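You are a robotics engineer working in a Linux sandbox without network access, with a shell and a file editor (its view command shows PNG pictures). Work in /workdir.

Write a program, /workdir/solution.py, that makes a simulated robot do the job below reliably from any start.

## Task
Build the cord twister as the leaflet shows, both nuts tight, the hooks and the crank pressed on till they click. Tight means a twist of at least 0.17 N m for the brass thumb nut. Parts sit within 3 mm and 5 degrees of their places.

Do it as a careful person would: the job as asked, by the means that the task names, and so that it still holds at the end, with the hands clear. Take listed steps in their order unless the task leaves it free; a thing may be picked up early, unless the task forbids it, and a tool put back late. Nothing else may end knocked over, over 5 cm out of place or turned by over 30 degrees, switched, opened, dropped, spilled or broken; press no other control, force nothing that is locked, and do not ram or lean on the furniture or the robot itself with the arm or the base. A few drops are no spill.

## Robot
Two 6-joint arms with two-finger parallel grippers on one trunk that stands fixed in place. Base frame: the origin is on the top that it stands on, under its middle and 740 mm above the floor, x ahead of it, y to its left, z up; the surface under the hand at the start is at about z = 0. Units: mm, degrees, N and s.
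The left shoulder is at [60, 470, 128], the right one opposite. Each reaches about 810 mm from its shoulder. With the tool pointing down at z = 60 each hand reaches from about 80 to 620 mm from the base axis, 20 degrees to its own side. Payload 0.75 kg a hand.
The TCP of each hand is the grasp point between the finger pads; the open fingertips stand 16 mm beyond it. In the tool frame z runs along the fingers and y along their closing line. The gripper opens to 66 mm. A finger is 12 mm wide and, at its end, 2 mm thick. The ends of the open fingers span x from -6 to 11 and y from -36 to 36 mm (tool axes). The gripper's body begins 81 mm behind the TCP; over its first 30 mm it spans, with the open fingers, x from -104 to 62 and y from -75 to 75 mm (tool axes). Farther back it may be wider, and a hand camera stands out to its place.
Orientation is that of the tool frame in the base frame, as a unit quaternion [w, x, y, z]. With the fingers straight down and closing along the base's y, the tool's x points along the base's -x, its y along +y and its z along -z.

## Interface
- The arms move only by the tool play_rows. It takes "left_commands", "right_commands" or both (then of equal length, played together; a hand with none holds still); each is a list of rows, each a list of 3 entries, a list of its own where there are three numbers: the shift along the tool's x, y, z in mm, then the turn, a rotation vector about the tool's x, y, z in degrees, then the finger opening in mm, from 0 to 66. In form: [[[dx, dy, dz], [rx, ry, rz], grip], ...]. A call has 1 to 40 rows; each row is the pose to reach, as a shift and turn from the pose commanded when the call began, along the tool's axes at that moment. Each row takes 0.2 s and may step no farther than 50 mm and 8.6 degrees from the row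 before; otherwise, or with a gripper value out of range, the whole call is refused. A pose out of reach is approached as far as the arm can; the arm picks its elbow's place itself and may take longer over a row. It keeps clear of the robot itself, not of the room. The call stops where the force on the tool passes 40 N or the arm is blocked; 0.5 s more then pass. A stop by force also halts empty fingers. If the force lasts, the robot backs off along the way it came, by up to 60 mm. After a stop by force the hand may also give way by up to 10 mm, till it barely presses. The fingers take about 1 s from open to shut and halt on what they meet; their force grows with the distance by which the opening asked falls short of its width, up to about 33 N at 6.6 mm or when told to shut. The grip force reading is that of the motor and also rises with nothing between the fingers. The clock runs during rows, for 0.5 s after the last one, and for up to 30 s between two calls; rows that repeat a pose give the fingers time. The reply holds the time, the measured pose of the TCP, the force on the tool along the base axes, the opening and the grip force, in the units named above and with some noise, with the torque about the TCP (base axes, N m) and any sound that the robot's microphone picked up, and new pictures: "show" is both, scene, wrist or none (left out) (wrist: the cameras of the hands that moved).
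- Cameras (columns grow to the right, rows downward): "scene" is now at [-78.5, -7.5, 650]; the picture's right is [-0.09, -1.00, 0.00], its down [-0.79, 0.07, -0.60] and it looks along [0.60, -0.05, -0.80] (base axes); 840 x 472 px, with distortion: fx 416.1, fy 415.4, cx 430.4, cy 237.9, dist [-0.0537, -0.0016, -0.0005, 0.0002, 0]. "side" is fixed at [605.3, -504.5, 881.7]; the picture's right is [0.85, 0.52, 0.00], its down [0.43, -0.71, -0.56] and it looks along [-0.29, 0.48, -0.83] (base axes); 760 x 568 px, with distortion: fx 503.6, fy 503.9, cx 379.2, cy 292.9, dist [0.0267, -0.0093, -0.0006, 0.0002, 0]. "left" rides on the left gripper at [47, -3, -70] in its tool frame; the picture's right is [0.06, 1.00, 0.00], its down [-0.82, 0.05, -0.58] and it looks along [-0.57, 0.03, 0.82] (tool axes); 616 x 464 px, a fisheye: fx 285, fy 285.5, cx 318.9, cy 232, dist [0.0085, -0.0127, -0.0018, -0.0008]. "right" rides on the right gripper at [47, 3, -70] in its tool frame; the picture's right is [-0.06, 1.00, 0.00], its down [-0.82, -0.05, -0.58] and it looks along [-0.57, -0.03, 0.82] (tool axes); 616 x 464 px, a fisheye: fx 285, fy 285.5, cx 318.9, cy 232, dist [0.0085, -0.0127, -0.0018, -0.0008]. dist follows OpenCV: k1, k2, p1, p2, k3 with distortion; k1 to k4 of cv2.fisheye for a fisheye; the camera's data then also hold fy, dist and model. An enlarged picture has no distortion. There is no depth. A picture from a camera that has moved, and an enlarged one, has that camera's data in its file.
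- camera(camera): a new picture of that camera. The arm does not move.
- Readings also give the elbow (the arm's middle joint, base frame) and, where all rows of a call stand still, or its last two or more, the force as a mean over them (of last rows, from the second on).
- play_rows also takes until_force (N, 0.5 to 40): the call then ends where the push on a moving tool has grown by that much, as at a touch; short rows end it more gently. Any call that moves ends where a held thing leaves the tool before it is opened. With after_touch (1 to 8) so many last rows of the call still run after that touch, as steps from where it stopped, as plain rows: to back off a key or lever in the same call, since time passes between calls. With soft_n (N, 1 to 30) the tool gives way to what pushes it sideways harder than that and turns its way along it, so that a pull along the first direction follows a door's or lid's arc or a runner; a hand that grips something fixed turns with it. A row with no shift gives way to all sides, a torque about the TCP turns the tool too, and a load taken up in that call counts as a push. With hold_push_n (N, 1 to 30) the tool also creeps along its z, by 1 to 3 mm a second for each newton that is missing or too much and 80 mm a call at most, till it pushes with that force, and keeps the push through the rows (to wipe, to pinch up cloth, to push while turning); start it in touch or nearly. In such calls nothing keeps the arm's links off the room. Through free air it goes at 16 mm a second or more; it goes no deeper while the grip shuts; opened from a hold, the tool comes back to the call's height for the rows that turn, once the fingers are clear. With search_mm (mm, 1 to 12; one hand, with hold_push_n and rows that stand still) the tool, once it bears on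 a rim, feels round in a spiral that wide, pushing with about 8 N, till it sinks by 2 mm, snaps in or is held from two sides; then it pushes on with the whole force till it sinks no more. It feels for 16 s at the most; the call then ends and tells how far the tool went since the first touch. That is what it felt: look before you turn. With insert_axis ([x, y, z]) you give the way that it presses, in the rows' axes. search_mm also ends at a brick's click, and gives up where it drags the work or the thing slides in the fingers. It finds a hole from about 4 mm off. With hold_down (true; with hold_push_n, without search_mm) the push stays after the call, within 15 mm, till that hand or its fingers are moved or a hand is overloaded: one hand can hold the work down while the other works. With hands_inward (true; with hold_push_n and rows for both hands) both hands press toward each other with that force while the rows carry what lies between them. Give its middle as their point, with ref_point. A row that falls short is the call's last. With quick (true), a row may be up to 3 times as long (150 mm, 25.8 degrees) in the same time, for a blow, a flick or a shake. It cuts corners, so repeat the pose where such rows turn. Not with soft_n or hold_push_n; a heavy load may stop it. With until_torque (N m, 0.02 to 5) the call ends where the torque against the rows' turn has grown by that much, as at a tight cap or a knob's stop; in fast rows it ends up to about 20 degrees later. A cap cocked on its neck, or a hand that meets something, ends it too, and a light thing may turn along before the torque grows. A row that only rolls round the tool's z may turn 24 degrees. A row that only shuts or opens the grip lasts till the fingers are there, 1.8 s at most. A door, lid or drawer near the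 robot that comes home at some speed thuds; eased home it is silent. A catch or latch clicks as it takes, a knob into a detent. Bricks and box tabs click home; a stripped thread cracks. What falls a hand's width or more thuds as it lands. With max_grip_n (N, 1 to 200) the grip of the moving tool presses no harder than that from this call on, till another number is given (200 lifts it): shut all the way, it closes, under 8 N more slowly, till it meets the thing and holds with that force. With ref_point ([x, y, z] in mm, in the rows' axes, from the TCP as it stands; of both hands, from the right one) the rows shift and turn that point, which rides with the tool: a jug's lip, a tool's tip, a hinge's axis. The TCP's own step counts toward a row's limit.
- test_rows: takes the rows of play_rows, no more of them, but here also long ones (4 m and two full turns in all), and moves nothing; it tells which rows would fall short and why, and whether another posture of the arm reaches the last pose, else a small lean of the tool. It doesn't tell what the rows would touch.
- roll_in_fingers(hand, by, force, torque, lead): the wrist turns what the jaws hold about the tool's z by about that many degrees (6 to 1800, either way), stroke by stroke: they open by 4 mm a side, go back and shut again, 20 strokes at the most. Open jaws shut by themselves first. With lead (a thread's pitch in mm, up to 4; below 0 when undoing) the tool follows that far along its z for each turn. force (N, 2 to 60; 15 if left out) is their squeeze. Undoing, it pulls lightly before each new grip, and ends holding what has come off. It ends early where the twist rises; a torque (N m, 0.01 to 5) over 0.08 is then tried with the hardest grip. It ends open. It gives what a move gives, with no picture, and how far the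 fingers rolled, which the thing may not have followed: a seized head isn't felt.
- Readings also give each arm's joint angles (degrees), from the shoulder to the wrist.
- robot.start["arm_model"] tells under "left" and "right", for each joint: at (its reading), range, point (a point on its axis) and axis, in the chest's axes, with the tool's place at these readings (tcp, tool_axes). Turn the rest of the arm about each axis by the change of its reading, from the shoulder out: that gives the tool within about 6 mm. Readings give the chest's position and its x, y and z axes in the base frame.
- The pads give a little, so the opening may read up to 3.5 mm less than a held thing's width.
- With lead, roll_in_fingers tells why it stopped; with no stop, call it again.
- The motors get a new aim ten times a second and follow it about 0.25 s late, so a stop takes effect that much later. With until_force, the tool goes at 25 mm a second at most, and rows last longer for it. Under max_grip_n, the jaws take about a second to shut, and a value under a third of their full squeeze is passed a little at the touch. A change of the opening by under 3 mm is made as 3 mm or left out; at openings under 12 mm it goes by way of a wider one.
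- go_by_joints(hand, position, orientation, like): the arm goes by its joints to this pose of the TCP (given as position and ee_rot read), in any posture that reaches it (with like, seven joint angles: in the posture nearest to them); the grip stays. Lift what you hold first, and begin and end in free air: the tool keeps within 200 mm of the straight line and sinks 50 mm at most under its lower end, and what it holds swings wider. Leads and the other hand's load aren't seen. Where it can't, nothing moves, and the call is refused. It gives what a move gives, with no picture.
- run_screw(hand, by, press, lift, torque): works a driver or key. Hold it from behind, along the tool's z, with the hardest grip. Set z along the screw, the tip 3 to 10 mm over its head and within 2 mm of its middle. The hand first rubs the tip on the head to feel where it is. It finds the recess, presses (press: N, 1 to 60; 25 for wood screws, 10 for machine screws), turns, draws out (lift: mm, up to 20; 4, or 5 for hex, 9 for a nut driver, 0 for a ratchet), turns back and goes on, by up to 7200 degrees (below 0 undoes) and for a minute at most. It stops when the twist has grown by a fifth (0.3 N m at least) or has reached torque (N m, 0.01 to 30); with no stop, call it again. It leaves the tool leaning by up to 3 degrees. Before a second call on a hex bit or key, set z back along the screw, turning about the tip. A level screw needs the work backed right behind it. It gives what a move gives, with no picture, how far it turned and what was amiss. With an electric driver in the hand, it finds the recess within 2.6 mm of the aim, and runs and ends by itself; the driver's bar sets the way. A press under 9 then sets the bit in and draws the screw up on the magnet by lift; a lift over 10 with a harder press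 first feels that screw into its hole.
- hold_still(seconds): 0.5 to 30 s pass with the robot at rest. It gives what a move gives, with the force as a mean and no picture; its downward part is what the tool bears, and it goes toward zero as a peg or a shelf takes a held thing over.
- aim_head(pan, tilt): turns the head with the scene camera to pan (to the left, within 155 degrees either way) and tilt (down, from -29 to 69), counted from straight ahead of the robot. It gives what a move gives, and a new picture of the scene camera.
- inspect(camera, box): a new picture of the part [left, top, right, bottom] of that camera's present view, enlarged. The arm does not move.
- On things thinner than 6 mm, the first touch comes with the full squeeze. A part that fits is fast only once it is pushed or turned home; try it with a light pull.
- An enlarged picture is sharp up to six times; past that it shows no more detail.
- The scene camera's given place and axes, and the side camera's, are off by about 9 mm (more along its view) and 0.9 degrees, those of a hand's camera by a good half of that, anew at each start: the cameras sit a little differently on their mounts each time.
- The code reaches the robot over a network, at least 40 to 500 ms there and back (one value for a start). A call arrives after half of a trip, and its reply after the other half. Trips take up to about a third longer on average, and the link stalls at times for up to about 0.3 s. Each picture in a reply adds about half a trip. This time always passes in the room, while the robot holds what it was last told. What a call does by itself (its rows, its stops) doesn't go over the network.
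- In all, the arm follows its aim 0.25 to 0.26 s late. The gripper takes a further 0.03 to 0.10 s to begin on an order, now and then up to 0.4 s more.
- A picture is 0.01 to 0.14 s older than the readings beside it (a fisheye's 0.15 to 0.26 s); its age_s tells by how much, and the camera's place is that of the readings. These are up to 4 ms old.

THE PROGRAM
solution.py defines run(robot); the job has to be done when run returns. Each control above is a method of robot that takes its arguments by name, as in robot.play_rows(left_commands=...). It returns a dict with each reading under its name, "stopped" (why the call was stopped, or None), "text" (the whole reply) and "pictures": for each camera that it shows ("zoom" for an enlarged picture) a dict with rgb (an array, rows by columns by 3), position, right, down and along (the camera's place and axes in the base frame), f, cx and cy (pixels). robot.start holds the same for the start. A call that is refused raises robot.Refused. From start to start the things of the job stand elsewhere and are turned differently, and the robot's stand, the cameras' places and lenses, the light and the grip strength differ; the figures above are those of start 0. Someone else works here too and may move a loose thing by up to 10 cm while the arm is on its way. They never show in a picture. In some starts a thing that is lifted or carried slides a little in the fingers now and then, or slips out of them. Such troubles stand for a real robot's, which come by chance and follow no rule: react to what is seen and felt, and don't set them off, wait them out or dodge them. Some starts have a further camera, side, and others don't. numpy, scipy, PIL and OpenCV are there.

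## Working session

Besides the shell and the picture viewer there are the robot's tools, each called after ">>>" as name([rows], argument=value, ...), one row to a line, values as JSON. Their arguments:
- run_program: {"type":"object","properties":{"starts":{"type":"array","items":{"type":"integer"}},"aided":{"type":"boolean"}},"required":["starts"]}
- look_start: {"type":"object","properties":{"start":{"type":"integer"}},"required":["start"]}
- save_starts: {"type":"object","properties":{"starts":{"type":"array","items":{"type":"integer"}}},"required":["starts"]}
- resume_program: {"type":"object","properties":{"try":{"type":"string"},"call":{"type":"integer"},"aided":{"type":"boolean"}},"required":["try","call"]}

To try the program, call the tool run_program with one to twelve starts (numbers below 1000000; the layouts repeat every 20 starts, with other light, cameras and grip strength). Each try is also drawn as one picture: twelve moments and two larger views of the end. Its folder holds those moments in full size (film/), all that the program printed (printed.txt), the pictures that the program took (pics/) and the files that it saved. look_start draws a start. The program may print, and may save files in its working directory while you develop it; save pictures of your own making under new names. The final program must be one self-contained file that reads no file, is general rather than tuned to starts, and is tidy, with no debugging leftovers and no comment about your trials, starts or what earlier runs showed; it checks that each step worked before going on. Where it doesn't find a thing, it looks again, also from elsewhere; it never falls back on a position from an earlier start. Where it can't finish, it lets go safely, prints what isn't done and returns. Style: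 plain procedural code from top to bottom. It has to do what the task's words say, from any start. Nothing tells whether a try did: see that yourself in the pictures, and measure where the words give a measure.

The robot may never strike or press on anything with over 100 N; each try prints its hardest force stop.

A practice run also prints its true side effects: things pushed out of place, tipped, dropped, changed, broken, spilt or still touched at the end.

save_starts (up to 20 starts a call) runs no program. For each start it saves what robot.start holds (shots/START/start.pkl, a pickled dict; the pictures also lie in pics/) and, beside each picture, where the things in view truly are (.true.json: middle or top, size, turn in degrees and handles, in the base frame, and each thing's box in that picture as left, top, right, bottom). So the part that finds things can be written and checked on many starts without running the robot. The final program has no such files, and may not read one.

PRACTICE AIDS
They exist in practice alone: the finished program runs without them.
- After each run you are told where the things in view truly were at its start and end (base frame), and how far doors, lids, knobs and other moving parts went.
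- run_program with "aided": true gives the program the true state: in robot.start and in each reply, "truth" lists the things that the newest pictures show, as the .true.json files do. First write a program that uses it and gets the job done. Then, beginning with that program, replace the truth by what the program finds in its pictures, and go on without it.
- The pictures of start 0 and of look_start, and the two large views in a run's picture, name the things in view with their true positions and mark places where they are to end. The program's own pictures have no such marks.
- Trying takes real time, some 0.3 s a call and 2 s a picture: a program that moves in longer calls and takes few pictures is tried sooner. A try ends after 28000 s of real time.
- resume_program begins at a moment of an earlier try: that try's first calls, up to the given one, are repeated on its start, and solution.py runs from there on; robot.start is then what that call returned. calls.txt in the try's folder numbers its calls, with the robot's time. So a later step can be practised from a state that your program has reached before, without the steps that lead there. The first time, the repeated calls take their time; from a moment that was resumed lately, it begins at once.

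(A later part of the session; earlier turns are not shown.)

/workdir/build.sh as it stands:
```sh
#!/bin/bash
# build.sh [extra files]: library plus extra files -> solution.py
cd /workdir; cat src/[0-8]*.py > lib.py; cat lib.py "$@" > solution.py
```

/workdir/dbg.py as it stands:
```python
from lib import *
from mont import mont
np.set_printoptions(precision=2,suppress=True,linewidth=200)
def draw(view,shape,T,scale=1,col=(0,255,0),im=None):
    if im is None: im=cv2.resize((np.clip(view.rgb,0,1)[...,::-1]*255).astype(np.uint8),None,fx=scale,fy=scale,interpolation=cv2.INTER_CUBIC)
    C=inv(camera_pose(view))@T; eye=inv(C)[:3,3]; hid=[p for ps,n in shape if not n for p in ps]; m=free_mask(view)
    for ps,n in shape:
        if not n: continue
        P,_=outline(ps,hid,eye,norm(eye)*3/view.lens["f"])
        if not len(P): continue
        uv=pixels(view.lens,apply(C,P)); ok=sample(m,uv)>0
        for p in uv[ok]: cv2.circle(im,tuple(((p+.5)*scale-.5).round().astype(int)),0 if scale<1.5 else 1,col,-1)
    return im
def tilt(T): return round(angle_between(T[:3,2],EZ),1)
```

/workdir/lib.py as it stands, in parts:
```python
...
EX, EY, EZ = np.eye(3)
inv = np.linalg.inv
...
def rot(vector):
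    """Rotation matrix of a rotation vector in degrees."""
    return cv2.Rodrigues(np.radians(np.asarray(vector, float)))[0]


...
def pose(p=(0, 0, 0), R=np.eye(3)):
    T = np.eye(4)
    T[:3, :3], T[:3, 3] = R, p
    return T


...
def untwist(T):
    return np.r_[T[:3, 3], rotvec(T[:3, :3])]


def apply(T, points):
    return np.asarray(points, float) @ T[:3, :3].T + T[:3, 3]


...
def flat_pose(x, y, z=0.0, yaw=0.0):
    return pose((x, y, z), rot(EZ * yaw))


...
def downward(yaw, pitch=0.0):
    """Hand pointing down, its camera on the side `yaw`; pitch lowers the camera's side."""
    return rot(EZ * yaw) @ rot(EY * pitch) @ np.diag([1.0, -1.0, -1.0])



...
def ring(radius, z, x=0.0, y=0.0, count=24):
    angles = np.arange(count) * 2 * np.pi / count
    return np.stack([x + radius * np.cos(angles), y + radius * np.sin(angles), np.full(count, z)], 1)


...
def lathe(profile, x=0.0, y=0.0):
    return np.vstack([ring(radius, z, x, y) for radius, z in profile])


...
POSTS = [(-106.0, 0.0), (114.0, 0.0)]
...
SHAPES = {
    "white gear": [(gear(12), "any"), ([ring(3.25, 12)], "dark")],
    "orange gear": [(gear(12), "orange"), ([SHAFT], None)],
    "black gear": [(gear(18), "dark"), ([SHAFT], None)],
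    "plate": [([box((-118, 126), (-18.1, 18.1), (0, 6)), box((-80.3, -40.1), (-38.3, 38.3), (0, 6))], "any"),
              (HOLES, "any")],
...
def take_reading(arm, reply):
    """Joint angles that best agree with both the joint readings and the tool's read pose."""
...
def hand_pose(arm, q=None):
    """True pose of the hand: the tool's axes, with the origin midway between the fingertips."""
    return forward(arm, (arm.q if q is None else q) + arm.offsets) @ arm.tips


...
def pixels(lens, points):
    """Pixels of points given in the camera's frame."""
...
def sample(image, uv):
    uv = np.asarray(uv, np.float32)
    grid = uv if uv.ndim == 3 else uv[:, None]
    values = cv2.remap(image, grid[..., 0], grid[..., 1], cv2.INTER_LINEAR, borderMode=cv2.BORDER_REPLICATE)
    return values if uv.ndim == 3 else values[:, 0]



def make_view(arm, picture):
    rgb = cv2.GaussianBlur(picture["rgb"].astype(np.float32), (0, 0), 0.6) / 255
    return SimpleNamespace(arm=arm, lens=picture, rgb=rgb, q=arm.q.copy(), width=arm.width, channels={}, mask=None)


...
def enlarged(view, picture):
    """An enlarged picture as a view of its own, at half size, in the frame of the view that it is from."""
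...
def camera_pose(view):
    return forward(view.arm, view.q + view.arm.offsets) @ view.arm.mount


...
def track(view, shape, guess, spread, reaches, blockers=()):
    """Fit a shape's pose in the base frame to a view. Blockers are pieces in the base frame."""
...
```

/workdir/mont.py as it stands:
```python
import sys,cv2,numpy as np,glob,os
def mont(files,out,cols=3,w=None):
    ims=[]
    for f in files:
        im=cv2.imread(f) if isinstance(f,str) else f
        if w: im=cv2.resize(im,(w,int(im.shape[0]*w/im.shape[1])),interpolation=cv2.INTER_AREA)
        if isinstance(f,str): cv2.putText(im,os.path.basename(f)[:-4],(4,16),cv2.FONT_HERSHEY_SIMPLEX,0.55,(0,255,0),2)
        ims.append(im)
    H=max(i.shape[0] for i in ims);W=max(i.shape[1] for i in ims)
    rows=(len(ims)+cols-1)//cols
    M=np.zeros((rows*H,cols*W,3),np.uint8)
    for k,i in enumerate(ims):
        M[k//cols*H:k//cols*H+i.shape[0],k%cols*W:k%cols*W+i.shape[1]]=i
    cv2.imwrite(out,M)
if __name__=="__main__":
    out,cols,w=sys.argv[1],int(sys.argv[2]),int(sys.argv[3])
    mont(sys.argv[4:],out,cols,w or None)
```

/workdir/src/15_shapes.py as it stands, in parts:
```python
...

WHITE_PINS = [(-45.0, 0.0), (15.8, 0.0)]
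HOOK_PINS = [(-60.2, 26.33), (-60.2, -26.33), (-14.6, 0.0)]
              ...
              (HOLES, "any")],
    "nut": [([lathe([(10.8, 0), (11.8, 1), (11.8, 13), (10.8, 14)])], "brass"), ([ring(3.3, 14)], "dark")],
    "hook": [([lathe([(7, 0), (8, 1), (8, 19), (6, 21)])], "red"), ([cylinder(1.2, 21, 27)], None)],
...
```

```bash
cd /workdir && python - <<'E'
import pickle
L=pickle.load(open('runs/017_start0/log.pkl','rb'))
for i,(c,k,r) in enumerate(L):
    if c=='camera':
        print('      ',[(t['centre'],t['yaw']) for t in r['truth'] if ('nut' in t['name'] and t['centre'][0]<300) or 'bed' in t['name']]); continue
    if i>5: print(i,c,{a:b for a,b in k.items() if 'comm' not in a},r['right_position'],r['right_joint angles'][-1],r['right_ft_force'],r['right_ft_torque'],r['right_grip_width'],r['right_grasp_force'],r['text'].split('time_s')[0].strip()[:150],r['stopped'])
E
```

```text
6 play_rows {} [243.0, 33.2, 54.9] -149.4 [1.9, 5.5, -2.5] [0.3, -0.03, 0.0] 32.7 0.1  None
7 hold_still {'seconds': 0.5} [243.0, 33.0, 54.9] -149.4 [2.0, 2.6, -3.2] [0.31, -0.01, -0.01] 32.7 0.2  None
       [([338.0, -14.0, 26.0], -25.0), ([242.0, 31.0, 44.0], -33.0)]
9 play_rows {'max_grip_n': 15} [242.0, 33.4, 54.3] -149.4 [4.9, 15.3, 0.7] [-0.13, 0.12, 0.0] 22.8 13.5  None
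10 play_rows {'until_torque': 0.1} [246.3, 27.9, 55.0] -60.1 [2.3, 4.3, 0.6] [-0.25, 0.12, -0.11] 21.4 12.4  stopped in row 13 (right hand): the torque grew by the amount asked; the commanded pose is now the measured one
11 hold_still {'seconds': 0.5} [246.4, 27.9, 55.0] -60.4 [-3.1, -9.3, -0.4] [0.01, -0.18, -0.02] 21.2 15.7  None
       [([338.0, -14.0, 26.0], -25.0), ([242.0, 32.0, 44.0], -99.0)]
13 play_rows {'max_grip_n': 200} [246.5, 27.9, 55.0] -60.5 [-0.4, -4.1, 1.0] [-0.18, 0.17, -0.01] 20.9 32.6  None
14 play_rows {} [246.5, 27.9, 55.0] -60.4 [-3.2, -10.1, 1.1] [0.31, -0.28, 0.26] 20.9 32.0  None
15 hold_still {'seconds': 0.5} [246.5, 27.9, 55.0] -60.2 [-3.6, -10.7, 0.2] [0.33, -0.35, 0.19] 20.9 32.5  None
16 hold_still {'seconds': 0.5} [246.4, 27.9, 55.0] -60.1 [-4.2, -10.8, 0.1] [0.33, -0.32, 0.2] 20.9 32.5  None
       [([338.0, -14.0, 26.0], -25.0), ([242.0, 32.0, 44.0], -100.0)]
18 play_rows {} [246.4, 27.7, 55.0] -58.4 [-1.8, -9.3, -1.1] [0.37, -0.04, 0.25] 20.9 32.5  None
19 hold_still {'seconds': 0.5} [246.3, 27.7, 55.0] -58.2 [-2.8, -10.0, -0.9] [0.35, -0.12, 0.21] 20.9 32.0  None
20 hold_still {'seconds': 0.5} [246.3, 27.6, 55.0] -58.0 [-3.9, -10.2, -0.9] [0.38, -0.12, 0.18] 20.9 32.6  None
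       [([338.0, -14.0, 26.0], -25.0), ([242.0, 32.0, 44.0], -101.0)]
22 play_rows {} [246.3, 27.5, 55.0] -57.2 [1.6, 2.1, 4.1] [0.26, -0.21, 0.37] 20.9 31.8  None
23 hold_still {'seconds': 0.5} [246.3, 27.5, 55.0] -56.9 [1.2, 2.2, 4.2] [0.23, -0.22, 0.32] 20.9 31.9  None
24 hold_still {'seconds': 0.5} [246.3, 27.5, 55.0] -56.7 [2.2, 1.6, 5.0] [0.17, -0.22, 0.27] 20.9 31.7  None
       [([338.0, -14.0, 26.0], -25.0), ([242.0, 32.0, 44.0], -102.0)]
26 play_rows {} [246.2, 27.0, 55.1] -54.9 [-3.5, -9.7, 0.1] [0.36, -0.01, 0.32] 20.9 32.0  None
27 hold_still {'seconds': 0.5} [246.2, 27.0, 55.1] -54.6 [-3.0, -9.7, 0.6] [0.34, -0.07, 0.25] 20.9 32.2  None
28 hold_still {'seconds': 0.5} [246.2, 27.0, 55.1] -54.4 [-3.6, -9.8, 0.3] [0.3, -0.1, 0.25] 20.9 32.0  None
       [([338.0, -14.0, 26.0], -25.0), ([242.0, 32.0, 44.0], -103.0)]
30 play_rows {} [246.1, 26.5, 55.1] -52.3 [0.6, 0.8, 7.2] [0.26, 0.06, 0.19] 20.7 31.6  None
31 hold_still {'seconds': 0.5} [246.1, 26.5, 55.1] -52.0 [-1.2, -3.0, 4.7] [0.29, -0.03, 0.23] 20.5 31.2  None
32 hold_still {'seconds': 0.5} [246.1, 26.5, 55.1] -52.0 [-0.4, -2.1, 3.6] [0.19, -0.05, 0.19] 20.5 31.0  None
       [([338.0, -14.0, 26.0], -25.0), ([242.0, 32.0, 44.0], -103.0)]
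34 play_rows {} [246.2, 26.1, 54.9] -50.0 [-0.7, -3.4, 2.4] [0.27, 0.0, 0.18] 20.2 30.1  None
35 hold_still {'seconds': 0.5} [246.2, 25.9, 54.9] -49.0 [-0.7, -2.0, 2.9] [0.08, 0.0, 0.01] 20.0 29.4  None
36 hold_still {'seconds': 0.5} [246.2, 25.9, 54.9] -48.9 [-0.7, -2.3, 3.3] [0.09, 0.0, 0.01] 20.0 29.7  None
       [([338.0, -14.0, 26.0], -25.0), ([243.0, 32.0, 44.0], -103.0)]
38 play_rows {} [246.1, 25.6, 54.9] -47.3 [-4.0, -10.8, -0.4] [0.25, -0.12, 0.06] 19.8 28.4  None
39 hold_still {'seconds': 0.5} [245.9, 25.5, 55.1] -47.2 [-1.9, -7.2, 2.1] [0.09, 0.06, -0.03] 19.6 28.2  None
40 hold_still {'seconds': 0.5} [245.9, 25.5, 55.1] -47.2 [-1.8, -8.2, 1.7] [0.1, 0.02, 0.0] 19.6 27.8  None
       [([338.0, -13.0, 26.0], -25.0), ([243.0, 32.0, 44.0], -103.0)]
42 play_rows {} [245.8, 25.2, 55.1] -45.6 [-4.1, -11.7, 1.4] [0.28, -0.1, 0.07] 19.3 27.6  None
43 hold_still {'seconds': 0.5} [245.8, 25.2, 55.1] -45.5 [-3.3, -12.0, 1.1] [0.26, -0.08, 0.07] 19.3 26.9  None
44 hold_still {'seconds': 0.5} [245.8, 25.2, 55.1] -45.5 [-3.4, -10.8, -0.3] [0.2, -0.04, 0.06] 19.3 27.0  None
       [([338.0, -13.0, 26.0], -25.0), ([243.0, 32.0, 44.0], -103.0)]
46 play_rows {} [245.8, 25.0, 55.1] -43.7 [1.1, 2.4, 8.6] [-0.14, 0.04, 0.13] 19.1 26.1  None
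47 hold_still {'seconds': 0.5} [245.8, 25.0, 55.1] -43.5 [1.7, 3.1, 9.9] [-0.22, 0.03, 0.11] 19.1 25.9  None
48 hold_still {'seconds': 0.5} [245.8, 25.0, 55.1] -43.5 [1.6, 3.3, 7.6] [-0.31, 0.06, 0.13] 19.1 26.1  None
       [([338.0, -13.0, 26.0], -25.0), ([243.0, 32.0, 44.0], -103.0)]
50 play_rows {} [245.8, 25.1, 55.1] -42.0 [-1.5, -5.3, 5.4] [0.16, -0.08, 0.19] 18.9 25.8  None
51 hold_still {'seconds': 0.5} [245.7, 25.1, 55.1] -41.8 [-1.1, -4.9, 4.5] [-0.13, 0.0, 0.11] 18.9 25.1  None
52 hold_still {'seconds': 0.5} [245.7, 25.1, 55.1] -41.7 [-2.1, -5.3, 4.6] [-0.22, -0.01, 0.11] 18.9 26.0  None
       [([338.0, -13.0, 26.0], -26.0), ([243.0, 33.0, 44.0], -103.0)]
54 play_rows {} [245.7, 24.9, 55.1] -40.5 [0.7, 3.8, 8.8] [-0.12, 0.0, 0.25] 18.6 24.8  None
55 hold_still {'seconds': 0.5} [245.7, 24.9, 55.1] -40.3 [2.0, 3.3, 8.1] [-0.27, 0.02, 0.2] 18.6 25.3  None
56 hold_still {'seconds': 0.5} [245.7, 24.9, 55.1] -40.3 [1.6, 3.2, 7.9] [-0.34, 0.04, 0.2] 18.6 24.7  None
       [([338.0, -13.0, 26.0], -26.0), ([243.0, 33.0, 44.0], -103.0)]
58 play_rows {} [245.6, 25.0, 55.0] -38.3 [-2.4, -6.3, 5.2] [-0.02, -0.06, 0.21] 18.6 24.5  None
59 hold_still {'seconds': 0.5} [245.6, 25.0, 55.0] -38.2 [-2.0, -5.7, 5.1] [-0.14, -0.03, 0.16] 18.6 24.7  None
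60 hold_still {'seconds': 0.5} [245.6, 25.0, 55.0] -38.1 [-1.6, -5.6, 4.4] [-0.19, -0.01, 0.19] 18.4 24.6  None
       [([338.0, -13.0, 26.0], -26.0), ([243.0, 33.0, 44.0], -103.0)]
62 play_rows {} [245.6, 25.2, 55.0] -36.2 [-1.4, -3.0, 4.8] [-0.07, 0.0, 0.22] 18.4 24.3  None
63 hold_still {'seconds': 0.5} [245.6, 25.2, 55.0] -36.1 [-0.1, -2.3, 5.4] [-0.15, 0.0, 0.2] 18.4 24.2  None
64 hold_still {'seconds': 0.5} [245.6, 25.2, 55.0] -36.1 [-0.7, -2.6, 4.3] [-0.21, 0.0, 0.16] 18.4 23.9  None
       [([338.0, -12.0, 26.0], -26.0), ([243.0, 34.0, 44.0], -104.0)]
66 play_rows {} [249.7, 24.4, 54.1] -32.8 [3.4, 9.8, 2.7] [-0.23, 0.17, 0.03] 0.0 25.5  stopped in row 1 (right hand): the held thing left the tool; the commanded pose is now the measured one
67 hold_still {'seconds': 0.5} [249.7, 24.4, 54.1] -32.8 [3.3, 9.7, 3.0] [-0.25, 0.16, -0.03] 0.0 25.5  None
68 hold_still {'seconds': 0.5} [249.7, 24.4, 54.1] -32.8 [3.8, 9.8, 3.4] [-0.22, 0.18, 0.0] 0.0 25.9  None
       [([339.0, -9.0, 26.0], -28.0), ([245.0, 40.0, 44.0], -98.0)]
70 play_rows {} [249.7, 24.5, 54.1] -31.0 [3.8, 8.4, 1.7] [-0.21, 0.14, 0.01] 0.0 26.1  None
71 hold_still {'seconds': 0.5} [249.7, 24.5, 54.1] -31.0 [3.7, 8.0, 1.8] [-0.27, 0.21, 0.01] 0.0 25.2  None
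72 hold_still {'seconds': 0.5} [249.7, 24.5, 54.1] -31.0 [3.7, 8.6, 2.9] [-0.25, 0.16, -0.01] 0.0 26.1  None
       [([339.0, -9.0, 26.0], -28.0), ([245.0, 40.0, 44.0], -98.0)]
74 play_rows {} [249.7, 24.4, 54.1] -29.5 [1.0, 5.4, 4.2] [0.3, -0.08, 0.08] 0.0 25.7  None
75 hold_still {'seconds': 0.5} [249.7, 24.4, 54.1] -29.5 [2.5, 4.5, 4.0] [0.27, -0.03, 0.1] 0.0 26.1  None
76 hold_still {'seconds': 0.5} [249.7, 24.4, 54.1] -29.4 [2.8, 6.5, 3.5] [0.15, 0.0, 0.05] 0.0 25.6  None
       [([339.0, -9.0, 26.0], -28.0), ([245.0, 40.0, 44.0], -98.0)]
```

```bash
cd /workdir
cat > tmp/nutm.py <<'E'
from dbg import *
import pickle
job=pickle.load(open('runs/015_start0/s2.pkl','rb')); arm=job.arms[1]
L=pickle.load(open('runs/015_start0/log.pkl','rb'))
views=[]
for c,k,r in L:
    if c=='hold_still': take_reading(arm,r)
    if c=='camera': v=make_view(arm,r['pictures']['right'])
    if c=='inspect': z=enlarged(v,r['pictures']['zoom']); z.base=v; z.hand=hand_pose(arm); z.full=r['pictures']['zoom']; views.append(z)
pickle.dump(views,open('tmp/nutviews.pkl','wb'))
ims=[]
for z,p in zip(views,([331,-270,21],apply(views[1].hand,[0,0,-9]),apply(job.bed,[*POSTS[0],58]))):
    xs=np.arange(-18,18,.06)
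    g=np.stack([*np.meshgrid(xs+p[0],xs+p[1],indexing='ij'),np.full((len(xs),len(xs)),p[2])],-1)
    im=sample(z.rgb,pixels(z.lens,apply(inv(camera_pose(z)),g)))
    im=(np.clip(im[...,::-1],0,1)*255).astype(np.uint8).copy()
    for t in range(-18,19,2):
        c=int((t+18)/.06); cv2.line(im,(c,0),(c,8),(255,0,0)); cv2.line(im,(0,c),(8,c),(255,0,0))
    ims.append(im)
mont(ims,'tmp/m.png',3)
E
PYTHONPATH=. python tmp/nutm.py
```

```text
Traceback (most recent call last):
  File "/workdir/tmp/nutm.py", line 1, in <module>
    from dbg import *
  File "/workdir/dbg.py", line 1, in <module>
    from lib import *
  File "/workdir/lib.py", line 3, in <module>
    import cv2
ModuleNotFoundError: No module named 'cv2'
```

View /workdir/tmp/m.png

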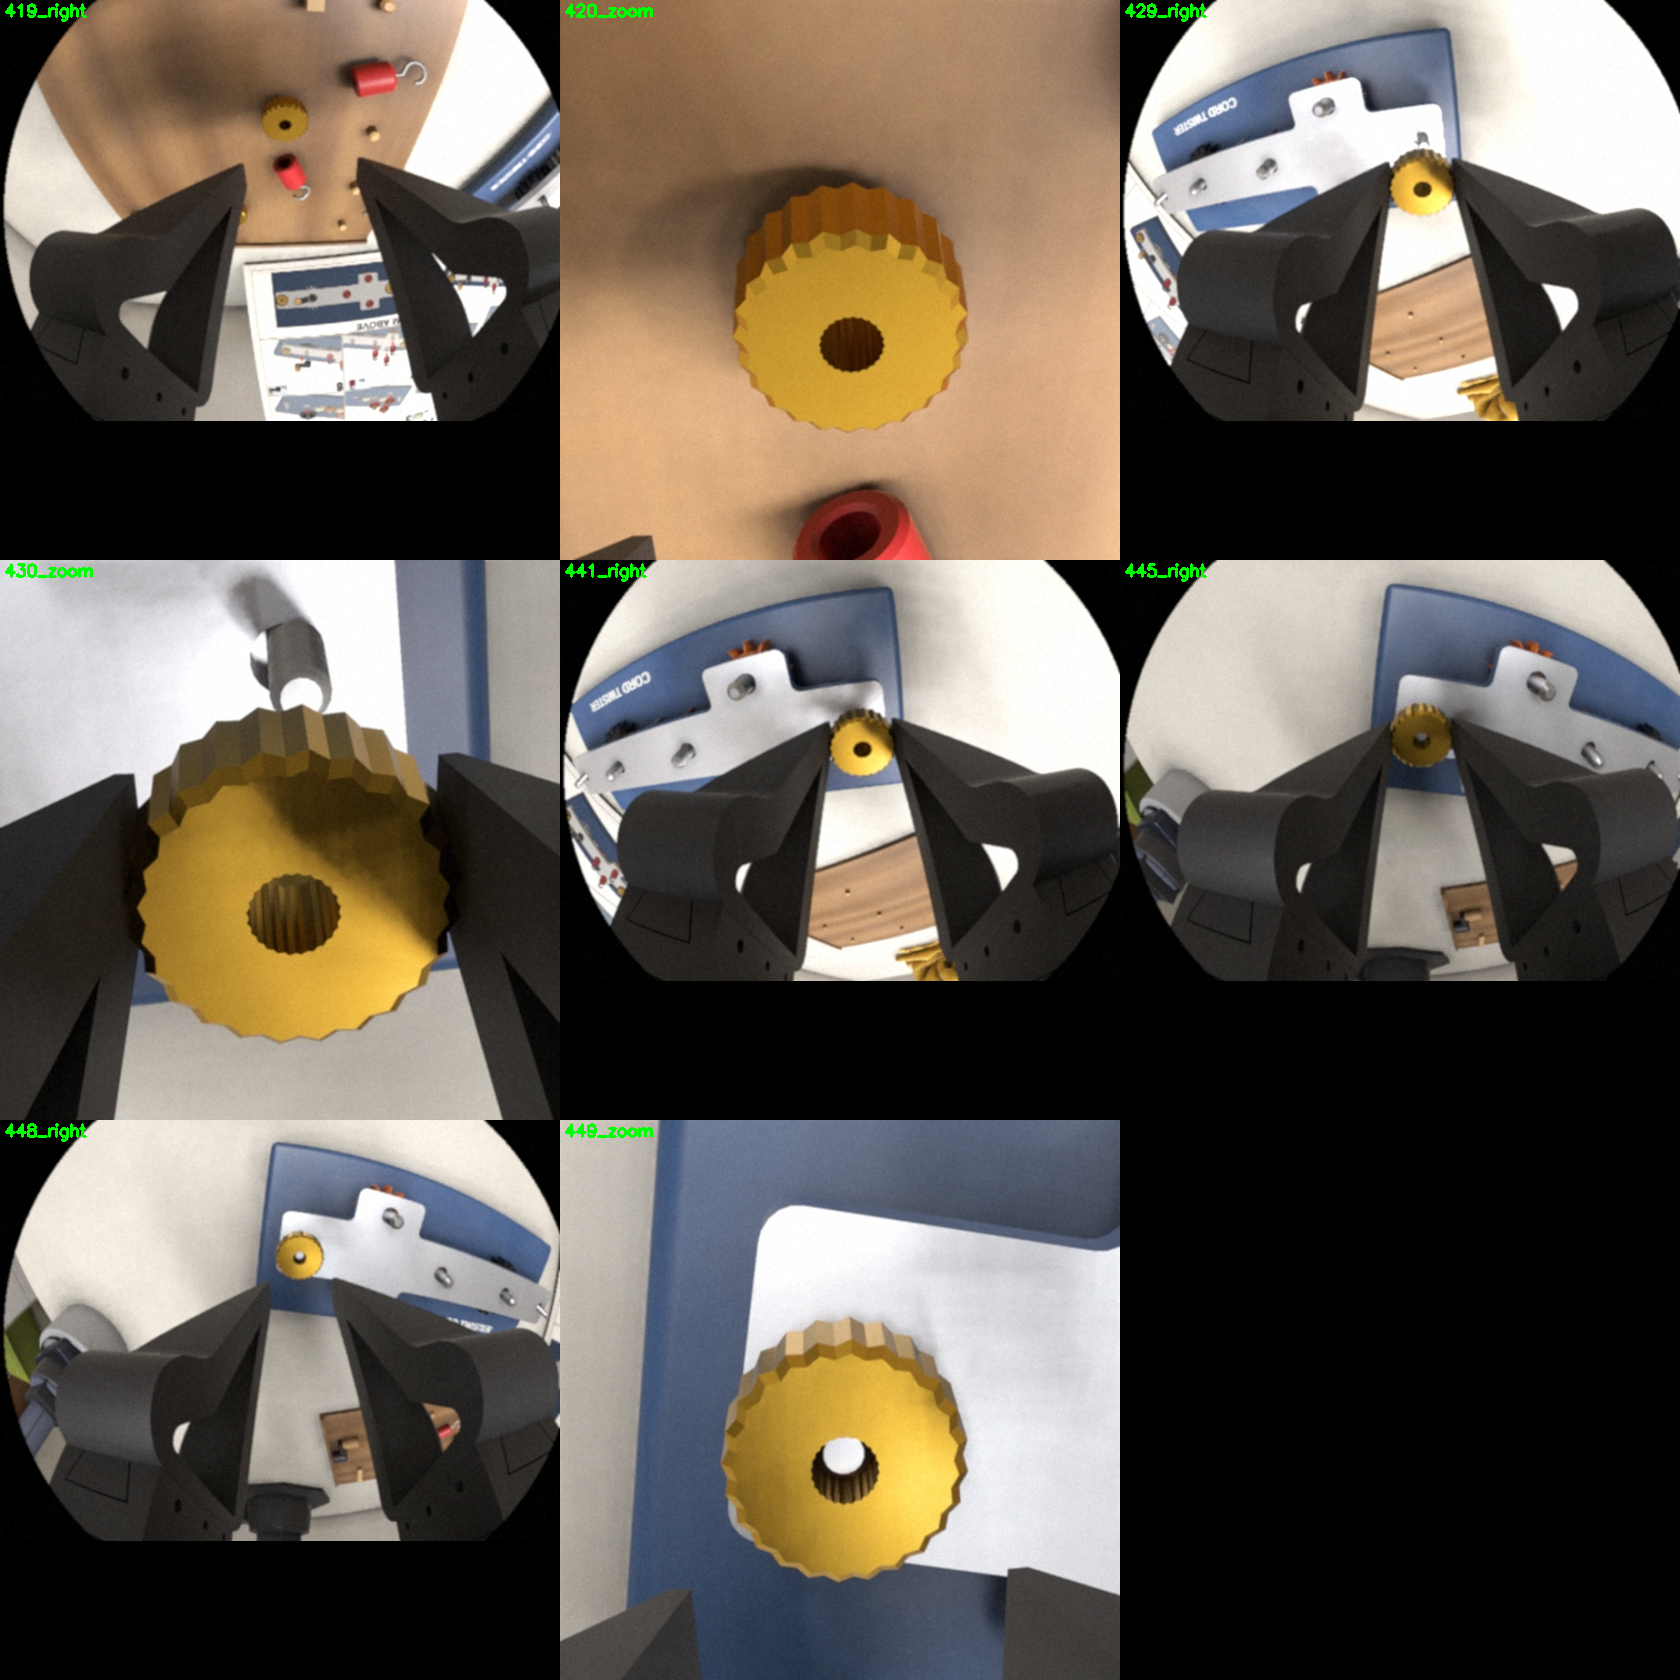

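```bash
cd /workdir && echo $PYTHONPATH; cat > py <<'E'
#!/bin/bash
cd /workdir; PYTHONPATH=/workdir:$PYTHONPATH exec python "$@"
E
chmod +x py; ./py tmp/nutm.py
```

```text
(no output)
```

View /workdir/tmp/m.png

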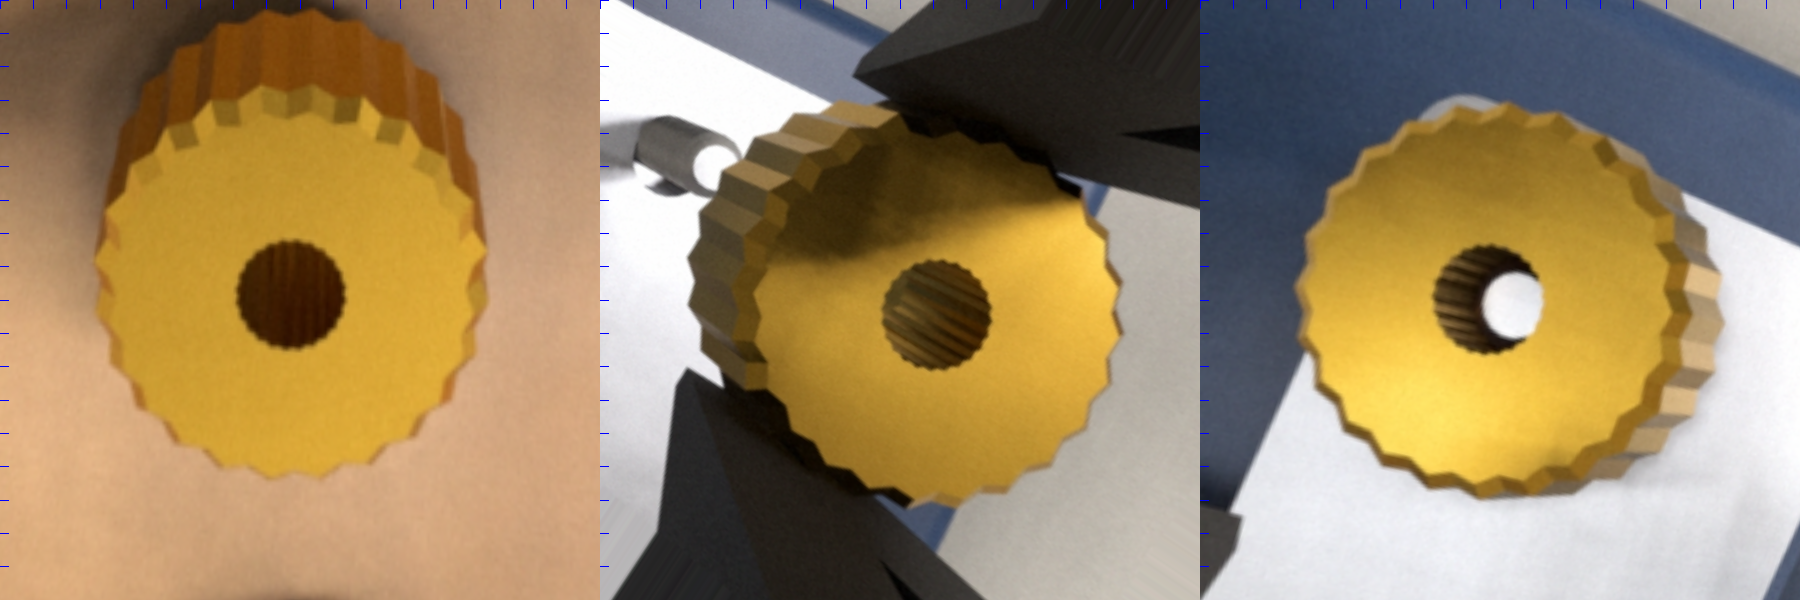

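```bash
cd /workdir && cat > tmp/nutf.py <<'E'
from dbg import *
import pickle,time
views=pickle.load(open('tmp/nutviews.pkl','rb'))
job=pickle.load(open('runs/015_start0/s2.pkl','rb'))
def star(count,profile,dip):
    sector=np.array([rot(EZ*a*180/count)@[r*(dip if a else 1),0,z] for r,z in profile for a in (-1,0,1)]+[[0,0,profile[0][1]],[0,0,profile[-1][1]]])
    return [sector@rot(EZ*360*k/count).T for k in range(count)]
def star2(count,profile,dip):
    ridge=np.array([rot(EZ*a*180/count)@[r*(dip if a else 1),0,z] for r,z in profile for a in (-1,0,1)])
    return [lathe([(r*dip,z) for r,z in profile])]+[ridge@rot(EZ*360*k/count).T for k in range(count)]
ims=[]
guess=[flat_pose(331,-270,7),views[1].hand@pose((0,0,4),downward(0)),job.bed@pose((*POSTS[0],44))]
for dip,top in ((.94,11),(.92,11),(.95,11),(.94,11.2)):
  shape=[(star2(24,[(top,0),(12,1),(12,13),(top,14)],dip),"any"),([ring(3.25,14)],"dark")]
  for z,g in zip(views,guess):
    t=time.time()
    f=track(z,SHAPES["nut"][:0]+[([lathe([(10.7,0),(11.6,1),(11.6,13),(10.7,14)])],"any"),([ring(3.25,14)],"dark")],g,(2,2,2,3,3,.1),(8,5,3,2)); f0=f
    f=max((track(z,shape,f.pose@flat_pose(0,0,0,a),(2,2,3,3,3,3),(2,1.2,1,.8)) for a in (0,5,10)),key=lambda f:f.support*f.count)
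    print(dip,top,"%.2f"%f.support,f.count,untwist(inv(g)@f0.pose),untwist(inv(g)@f.pose),np.sqrt(np.diag(inv(f.information))),"%.1f"%(time.time()-t))
    if dip==.94 and top==11: ims.append(draw(z,shape,f.pose,1.5))
mont(ims,'tmp/m.png',3)
E
./py tmp/nutf.py
```

```text
0.94 11 0.85 158 [ 0.99 -0.33 -0.88  1.09 -2.41  0.  ] [-0.04 -0.51 -0.12  0.22 -0.74  8.88] [0.19 0.08 0.22 0.4  0.45 0.41] 0.1
0.94 11 0.73 130 [-4.19 -0.28 -2.85  0.32  3.16 -0.  ] [-4.87 -0.33 -3.85  0.32  3.56  6.48] [0.09 0.08 0.17 0.43 0.32 0.35] 0.1
0.94 11 0.92 232 [ 0.29 -0.64  2.41 -4.03 -1.2   0.  ] [ 0.49 -1.06  1.32 -4.29 -1.52  5.98] [0.05 0.08 0.21 0.49 0.32 0.27] 0.1
0.92 11 0.79 166 [ 0.99 -0.33 -0.88  1.09 -2.41  0.  ] [-0.23 -0.54  0.26  0.08 -1.    8.94] [0.18 0.08 0.21 0.41 0.47 0.37] 0.1
0.92 11 0.74 146 [-4.19 -0.28 -2.85  0.32  3.16 -0.  ] [-4.61 -0.39 -3.23  0.45  4.03  9.36] [0.09 0.06 0.17 0.36 0.29 0.29] 0.1
0.92 11 0.93 260 [ 0.29 -0.64  2.41 -4.03 -1.2   0.  ] [ 0.38 -0.89  1.74 -3.97 -1.12  6.61] [0.05 0.07 0.19 0.44 0.3  0.22] 0.1
0.95 11 0.86 157 [ 0.99 -0.33 -0.88  1.09 -2.41  0.  ] [ 0.04 -0.52 -0.31  0.13 -0.56  8.87] [0.2  0.08 0.23 0.4  0.43 0.45] 0.1
0.95 11 0.76 137 [-4.19 -0.28 -2.85  0.32  3.16 -0.  ] [-4.97 -0.4  -3.99  0.48  3.76  9.16] [0.1  0.07 0.17 0.41 0.31 0.4 ] 0.1
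0.95 11 0.91 213 [ 0.29 -0.64  2.41 -4.03 -1.2   0.  ] [ 0.51 -1.13  1.15 -4.6  -1.62  5.76] [0.05 0.08 0.22 0.52 0.33 0.33] 0.1
0.94 11.2 0.86 172 [ 0.99 -0.33 -0.88  1.09 -2.41  0.  ] [-0.16 -0.5  -0.12  0.28 -0.3   9.31] [0.2  0.08 0.22 0.4  0.44 0.41] 0.1
0.94 11.2 0.74 134 [-4.19 -0.28 -2.85  0.32  3.16 -0.  ] [-4.71 -0.38 -3.54  0.39  3.77  9.15] [0.1  0.07 0.18 0.39 0.3  0.36] 0.1
0.94 11.2 0.93 232 [ 0.29 -0.64  2.41 -4.03 -1.2   0.  ] [ 0.47 -1.07  1.4  -4.54 -1.45  5.95] [0.05 0.07 0.21 0.48 0.32 0.26] 0.1
```

View /workdir/tmp/m.png

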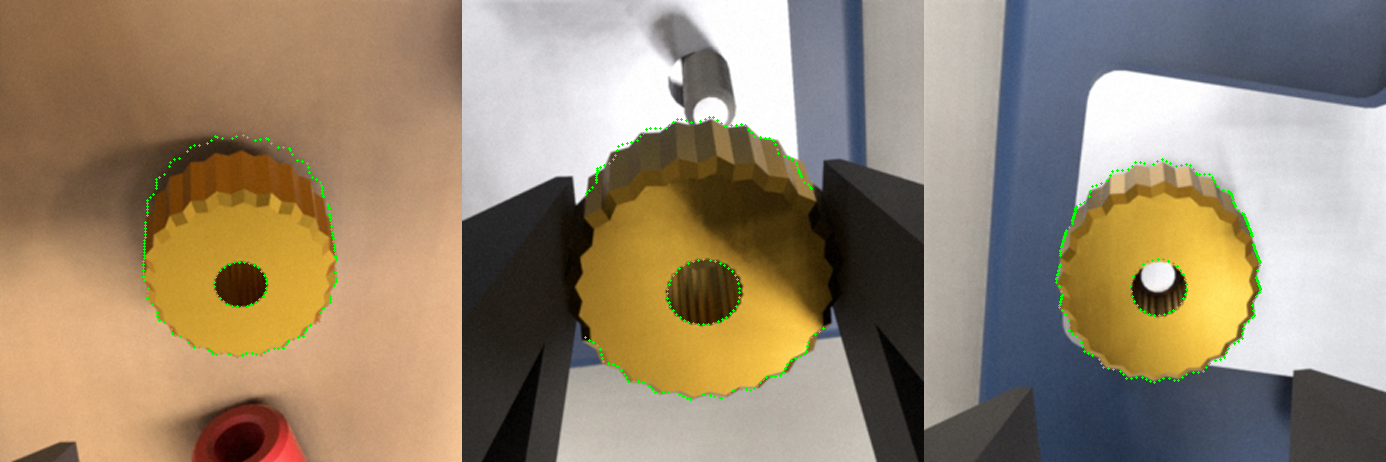

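```bash
cd /workdir && python - <<'E'
s=open('tmp/nutf.py').read()
s=s.replace("for dip,top in ((.94,11),(.92,11),(.95,11),(.94,11.2)):","for dip,top,lo in ((.93,11,3),(.93,11,4),(.93,11,5),(.93,11.2,4)):").replace("(top,0),(12,1)","(top,lo),(12,lo+1)").replace("(10.7,0),(11.6,1)","(10.7,lo),(11.6,lo+1)").replace("print(dip,top,","print(dip,top,lo,").replace("if dip==.94 and top==11:","if lo==4 and top==11:")
open('tmp/nutf.py','w').write(s)
E
./py tmp/nutf.py; ls runs/011_start0/pics | head -80 | tr '\n' ' '
```

```text
0.93 11 3 0.99 179 [-0.24 -0.38  0.26  0.81 -0.69 -0.  ] [-0.01 -0.59 -0.05 -0.17 -0.76  8.64] [0.17 0.08 0.2  0.45 0.47 0.35] 0.1
0.93 11 3 0.98 179 [-2.24 -0.17 -0.74  0.61  0.31 -0.  ] [-2.42 -0.25 -0.81  0.38  0.85  8.53] [0.09 0.07 0.12 0.36 0.3  0.26] 0.1
0.93 11 3 0.97 230 [ 0.12  0.02  2.64 -1.29 -0.52  0.  ] [ 0.29 -0.41  1.38 -0.84 -0.6   6.55] [0.06 0.09 0.17 0.56 0.37 0.22] 0.1
0.93 11 4 1.00 184 [-1.53 -0.33  1.61  0.86  0.21 -0.  ] [-0.71 -0.53  0.7   0.15 -0.81  8.81] [0.17 0.09 0.19 0.51 0.53 0.34] 0.1
0.93 11 4 1.00 182 [-1.45  0.02  0.13  1.3  -0.81 -0.  ] [-1.62 -0.21  0.09  0.38 -0.24  8.34] [0.09 0.07 0.11 0.37 0.31 0.24] 0.1
0.93 11 4 0.97 221 [-0.02  0.37  3.01 -0.34 -0.01  0.  ] [ 0.22 -0.14  1.43  0.37 -0.4   6.48] [0.07 0.11 0.17 0.66 0.42 0.23] 0.1
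0.93 11 5 0.86 157 [-2.45 -0.34  2.69  0.74 -0.13 -0.  ] [-1.38 -0.54  1.56  0.11 -1.53  9.  ] [0.25 0.13 0.27 0.71 0.69 0.42] 0.1
0.93 11 5 0.97 167 [-0.62  0.02  1.14  1.18 -1.74 -0.  ] [-0.61 -0.13  1.3   0.29 -1.43  8.73] [0.13 0.08 0.14 0.44 0.36 0.25] 0.1
0.93 11 5 0.90 201 [-0.09  0.64  3.25  0.39  0.17  0.  ] [ 0.18 -0.14  1.53  0.09 -0.22  6.35] [0.09 0.14 0.18 0.75 0.51 0.24] 0.1
0.93 11.2 4 0.99 194 [-1.53 -0.33  1.61  0.86  0.21 -0.  ] [-0.78 -0.57  0.58 -0.02 -0.03  8.8 ] [0.17 0.09 0.18 0.5  0.5  0.35] 0.1
0.93 11.2 4 1.00 195 [-1.45  0.02  0.13  1.3  -0.81 -0.  ] [-1.62 -0.2   0.02  0.38 -0.42  8.26] [0.09 0.07 0.11 0.36 0.31 0.25] 0.1
0.93 11.2 4 0.97 218 [-0.02  0.37  3.01 -0.34 -0.01  0.  ] [ 0.22 -0.15  1.46  0.24 -0.37  6.47] [0.07 0.11 0.17 0.65 0.43 0.23] 0.1
077_left.json 077_left.png 078_zoom.json 078_zoom.png 083_left.json 083_left.png 084_zoom.json 084_zoom.png 089_left.json 089_left.png 090_zoom.json 090_zoom.png 094_left.json 094_left.png 095_zoom.json 095_zoom.png 099_left.json 099_left.png 100_zoom.json 100_zoom.png 104_left.json 104_left.png 106_zoom.json 106_zoom.png 112_right.json 112_right.png 113_zoom.json 113_zoom.png 117_right.json 117_right.png 118_zoom.json 118_zoom.png 123_right.json 123_right.png 124_zoom.json 124_zoom.png 129_right.json 129_right.png 130_zoom.json 130_zoom.png 134_right.json 134_right.png 135_zoom.json 135_zoom.png 140_right.json 140_right.png 141_zoom.json 141_zoom.png 146_right.json 146_right.png 147_zoom.json 147_zoom.png 151_right.json 151_right.png 152_zoom.json 152_zoom.png 157_right.json 157_right.png 158_zoom.json 158_zoom.png 164_right.json 164_right.png 165_zoom.json 165_zoom.png 171_right.json 171_right.png 172_zoom.json 172_zoom.png 177_right.json 177_right.png 178_zoom.json 178_zoom.png 181_right.json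 181_right.png 182_zoom.json 182_zoom.png 186_right.json 186_right.png 187_zoom.json 187_zoom.png 
```

View /workdir/tmp/m.png

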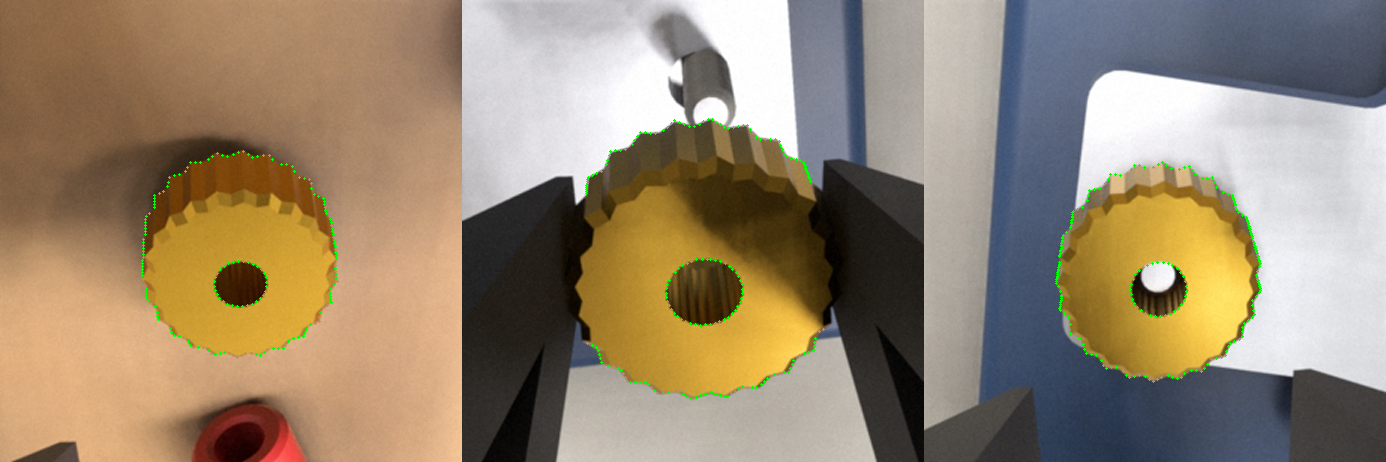

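```bash
cd /workdir && python - <<'E'
s=open('src/15_shapes.py').read()
s=s.replace('''WHITE_PINS =''','''def knurl(count, profile):
    ridge = np.array([rot(EZ * side * 180 / count) @ [radius * (0.93 if side else 1), 0, z]
                      for radius, z in profile for side in (-1, 0, 1)])
    return [lathe([(0.93 * radius, z) for radius, z in profile])] + [ridge @ rot(EZ * 360 * k / count).T for k in range(count)]


WHITE_PINS =''',1)
s=s.replace('''[([lathe([(10.8, 0), (11.8, 1), (11.8, 13), (10.8, 14)])], "brass"), ([ring(3.3, 14)], "dark")]''','''[(knurl(24, [(11.1, 4), (12, 5), (12, 13), (11.1, 14)]), "any"), ([ring(3.25, 14)], "dark")]''')
open('src/15_shapes.py','w').write(s)
E
./build.sh; python mont.py tmp/m.png 4 440 runs/011_start0/pics/{124,130,135,141,147,152,158,165,172,178,182,187}_zoom.png; cat tmp/t_parts.py | head -40
```

```text
import sys,pickle,time; sys.path.insert(0,'.')
from dbg import *
job=pickle.load(open("runs/011_start0/s1.pkl","rb")); C=pickle.load(open("runs/011_start0/close.pkl","rb"))
ims=[]
lying=lambda p,yaw,roll,c:pose(p,rot(EZ*yaw)@rot(EY*90)@rot(EZ*roll))@pose(-np.array(c))
for k,name,Ts in [(k,n,[flat_pose(*C[k][1][:2]+d,6,a) for a in np.arange(0,per,per/4)]) for k,n,per,d in ((0,"white gear",30,[3,0]),(1,"white gear",30,[3,0]),(2,"orange gear",30,[3,0]),(3,"orange gear",30,[3,0]),(4,"black gear",20,[3,0]),(6,"nut",1,0),(7,"nut",1,0))]+[(k,"hook",[lying(C[k][1],103,0,(0,0,20))]) for k in (8,9,10)]+[(k,"crank",[lying(C[k][1],1,90,(14,0,20))]) for k in (13,14,15,16)]+[(17,"plate",[flat_pose(333,-373,14,-5.5)])]:
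    n,p,ai,v,z=C[k]; v.arm=job.arms[ai]; v.channels={}; zv=enlarged(v,z); t=time.time()
    f=max((track(v,SHAPES[name],T,(3,3,3,5,5,8),(6,4,3,2)) for T in Ts),key=lambda f:f.support)
    g=track(zv,SHAPES[name],f.pose,(2,2,4,5,5,5),(3,2,1.2,1))
    print(k,name,"%.2f"%f.support,f.pose[:3,3],tilt(f.pose),"| %.2f"%g.support,g.pose[:3,3],tilt(g.pose),np.sqrt(np.diag(inv(g.information+1e-4*np.eye(6))))[:5],round(time.time()-t,2))
    ims.append(draw(zv,SHAPES[name],g.pose,1.2))
mont(ims,"tmp/a.png",5)
```

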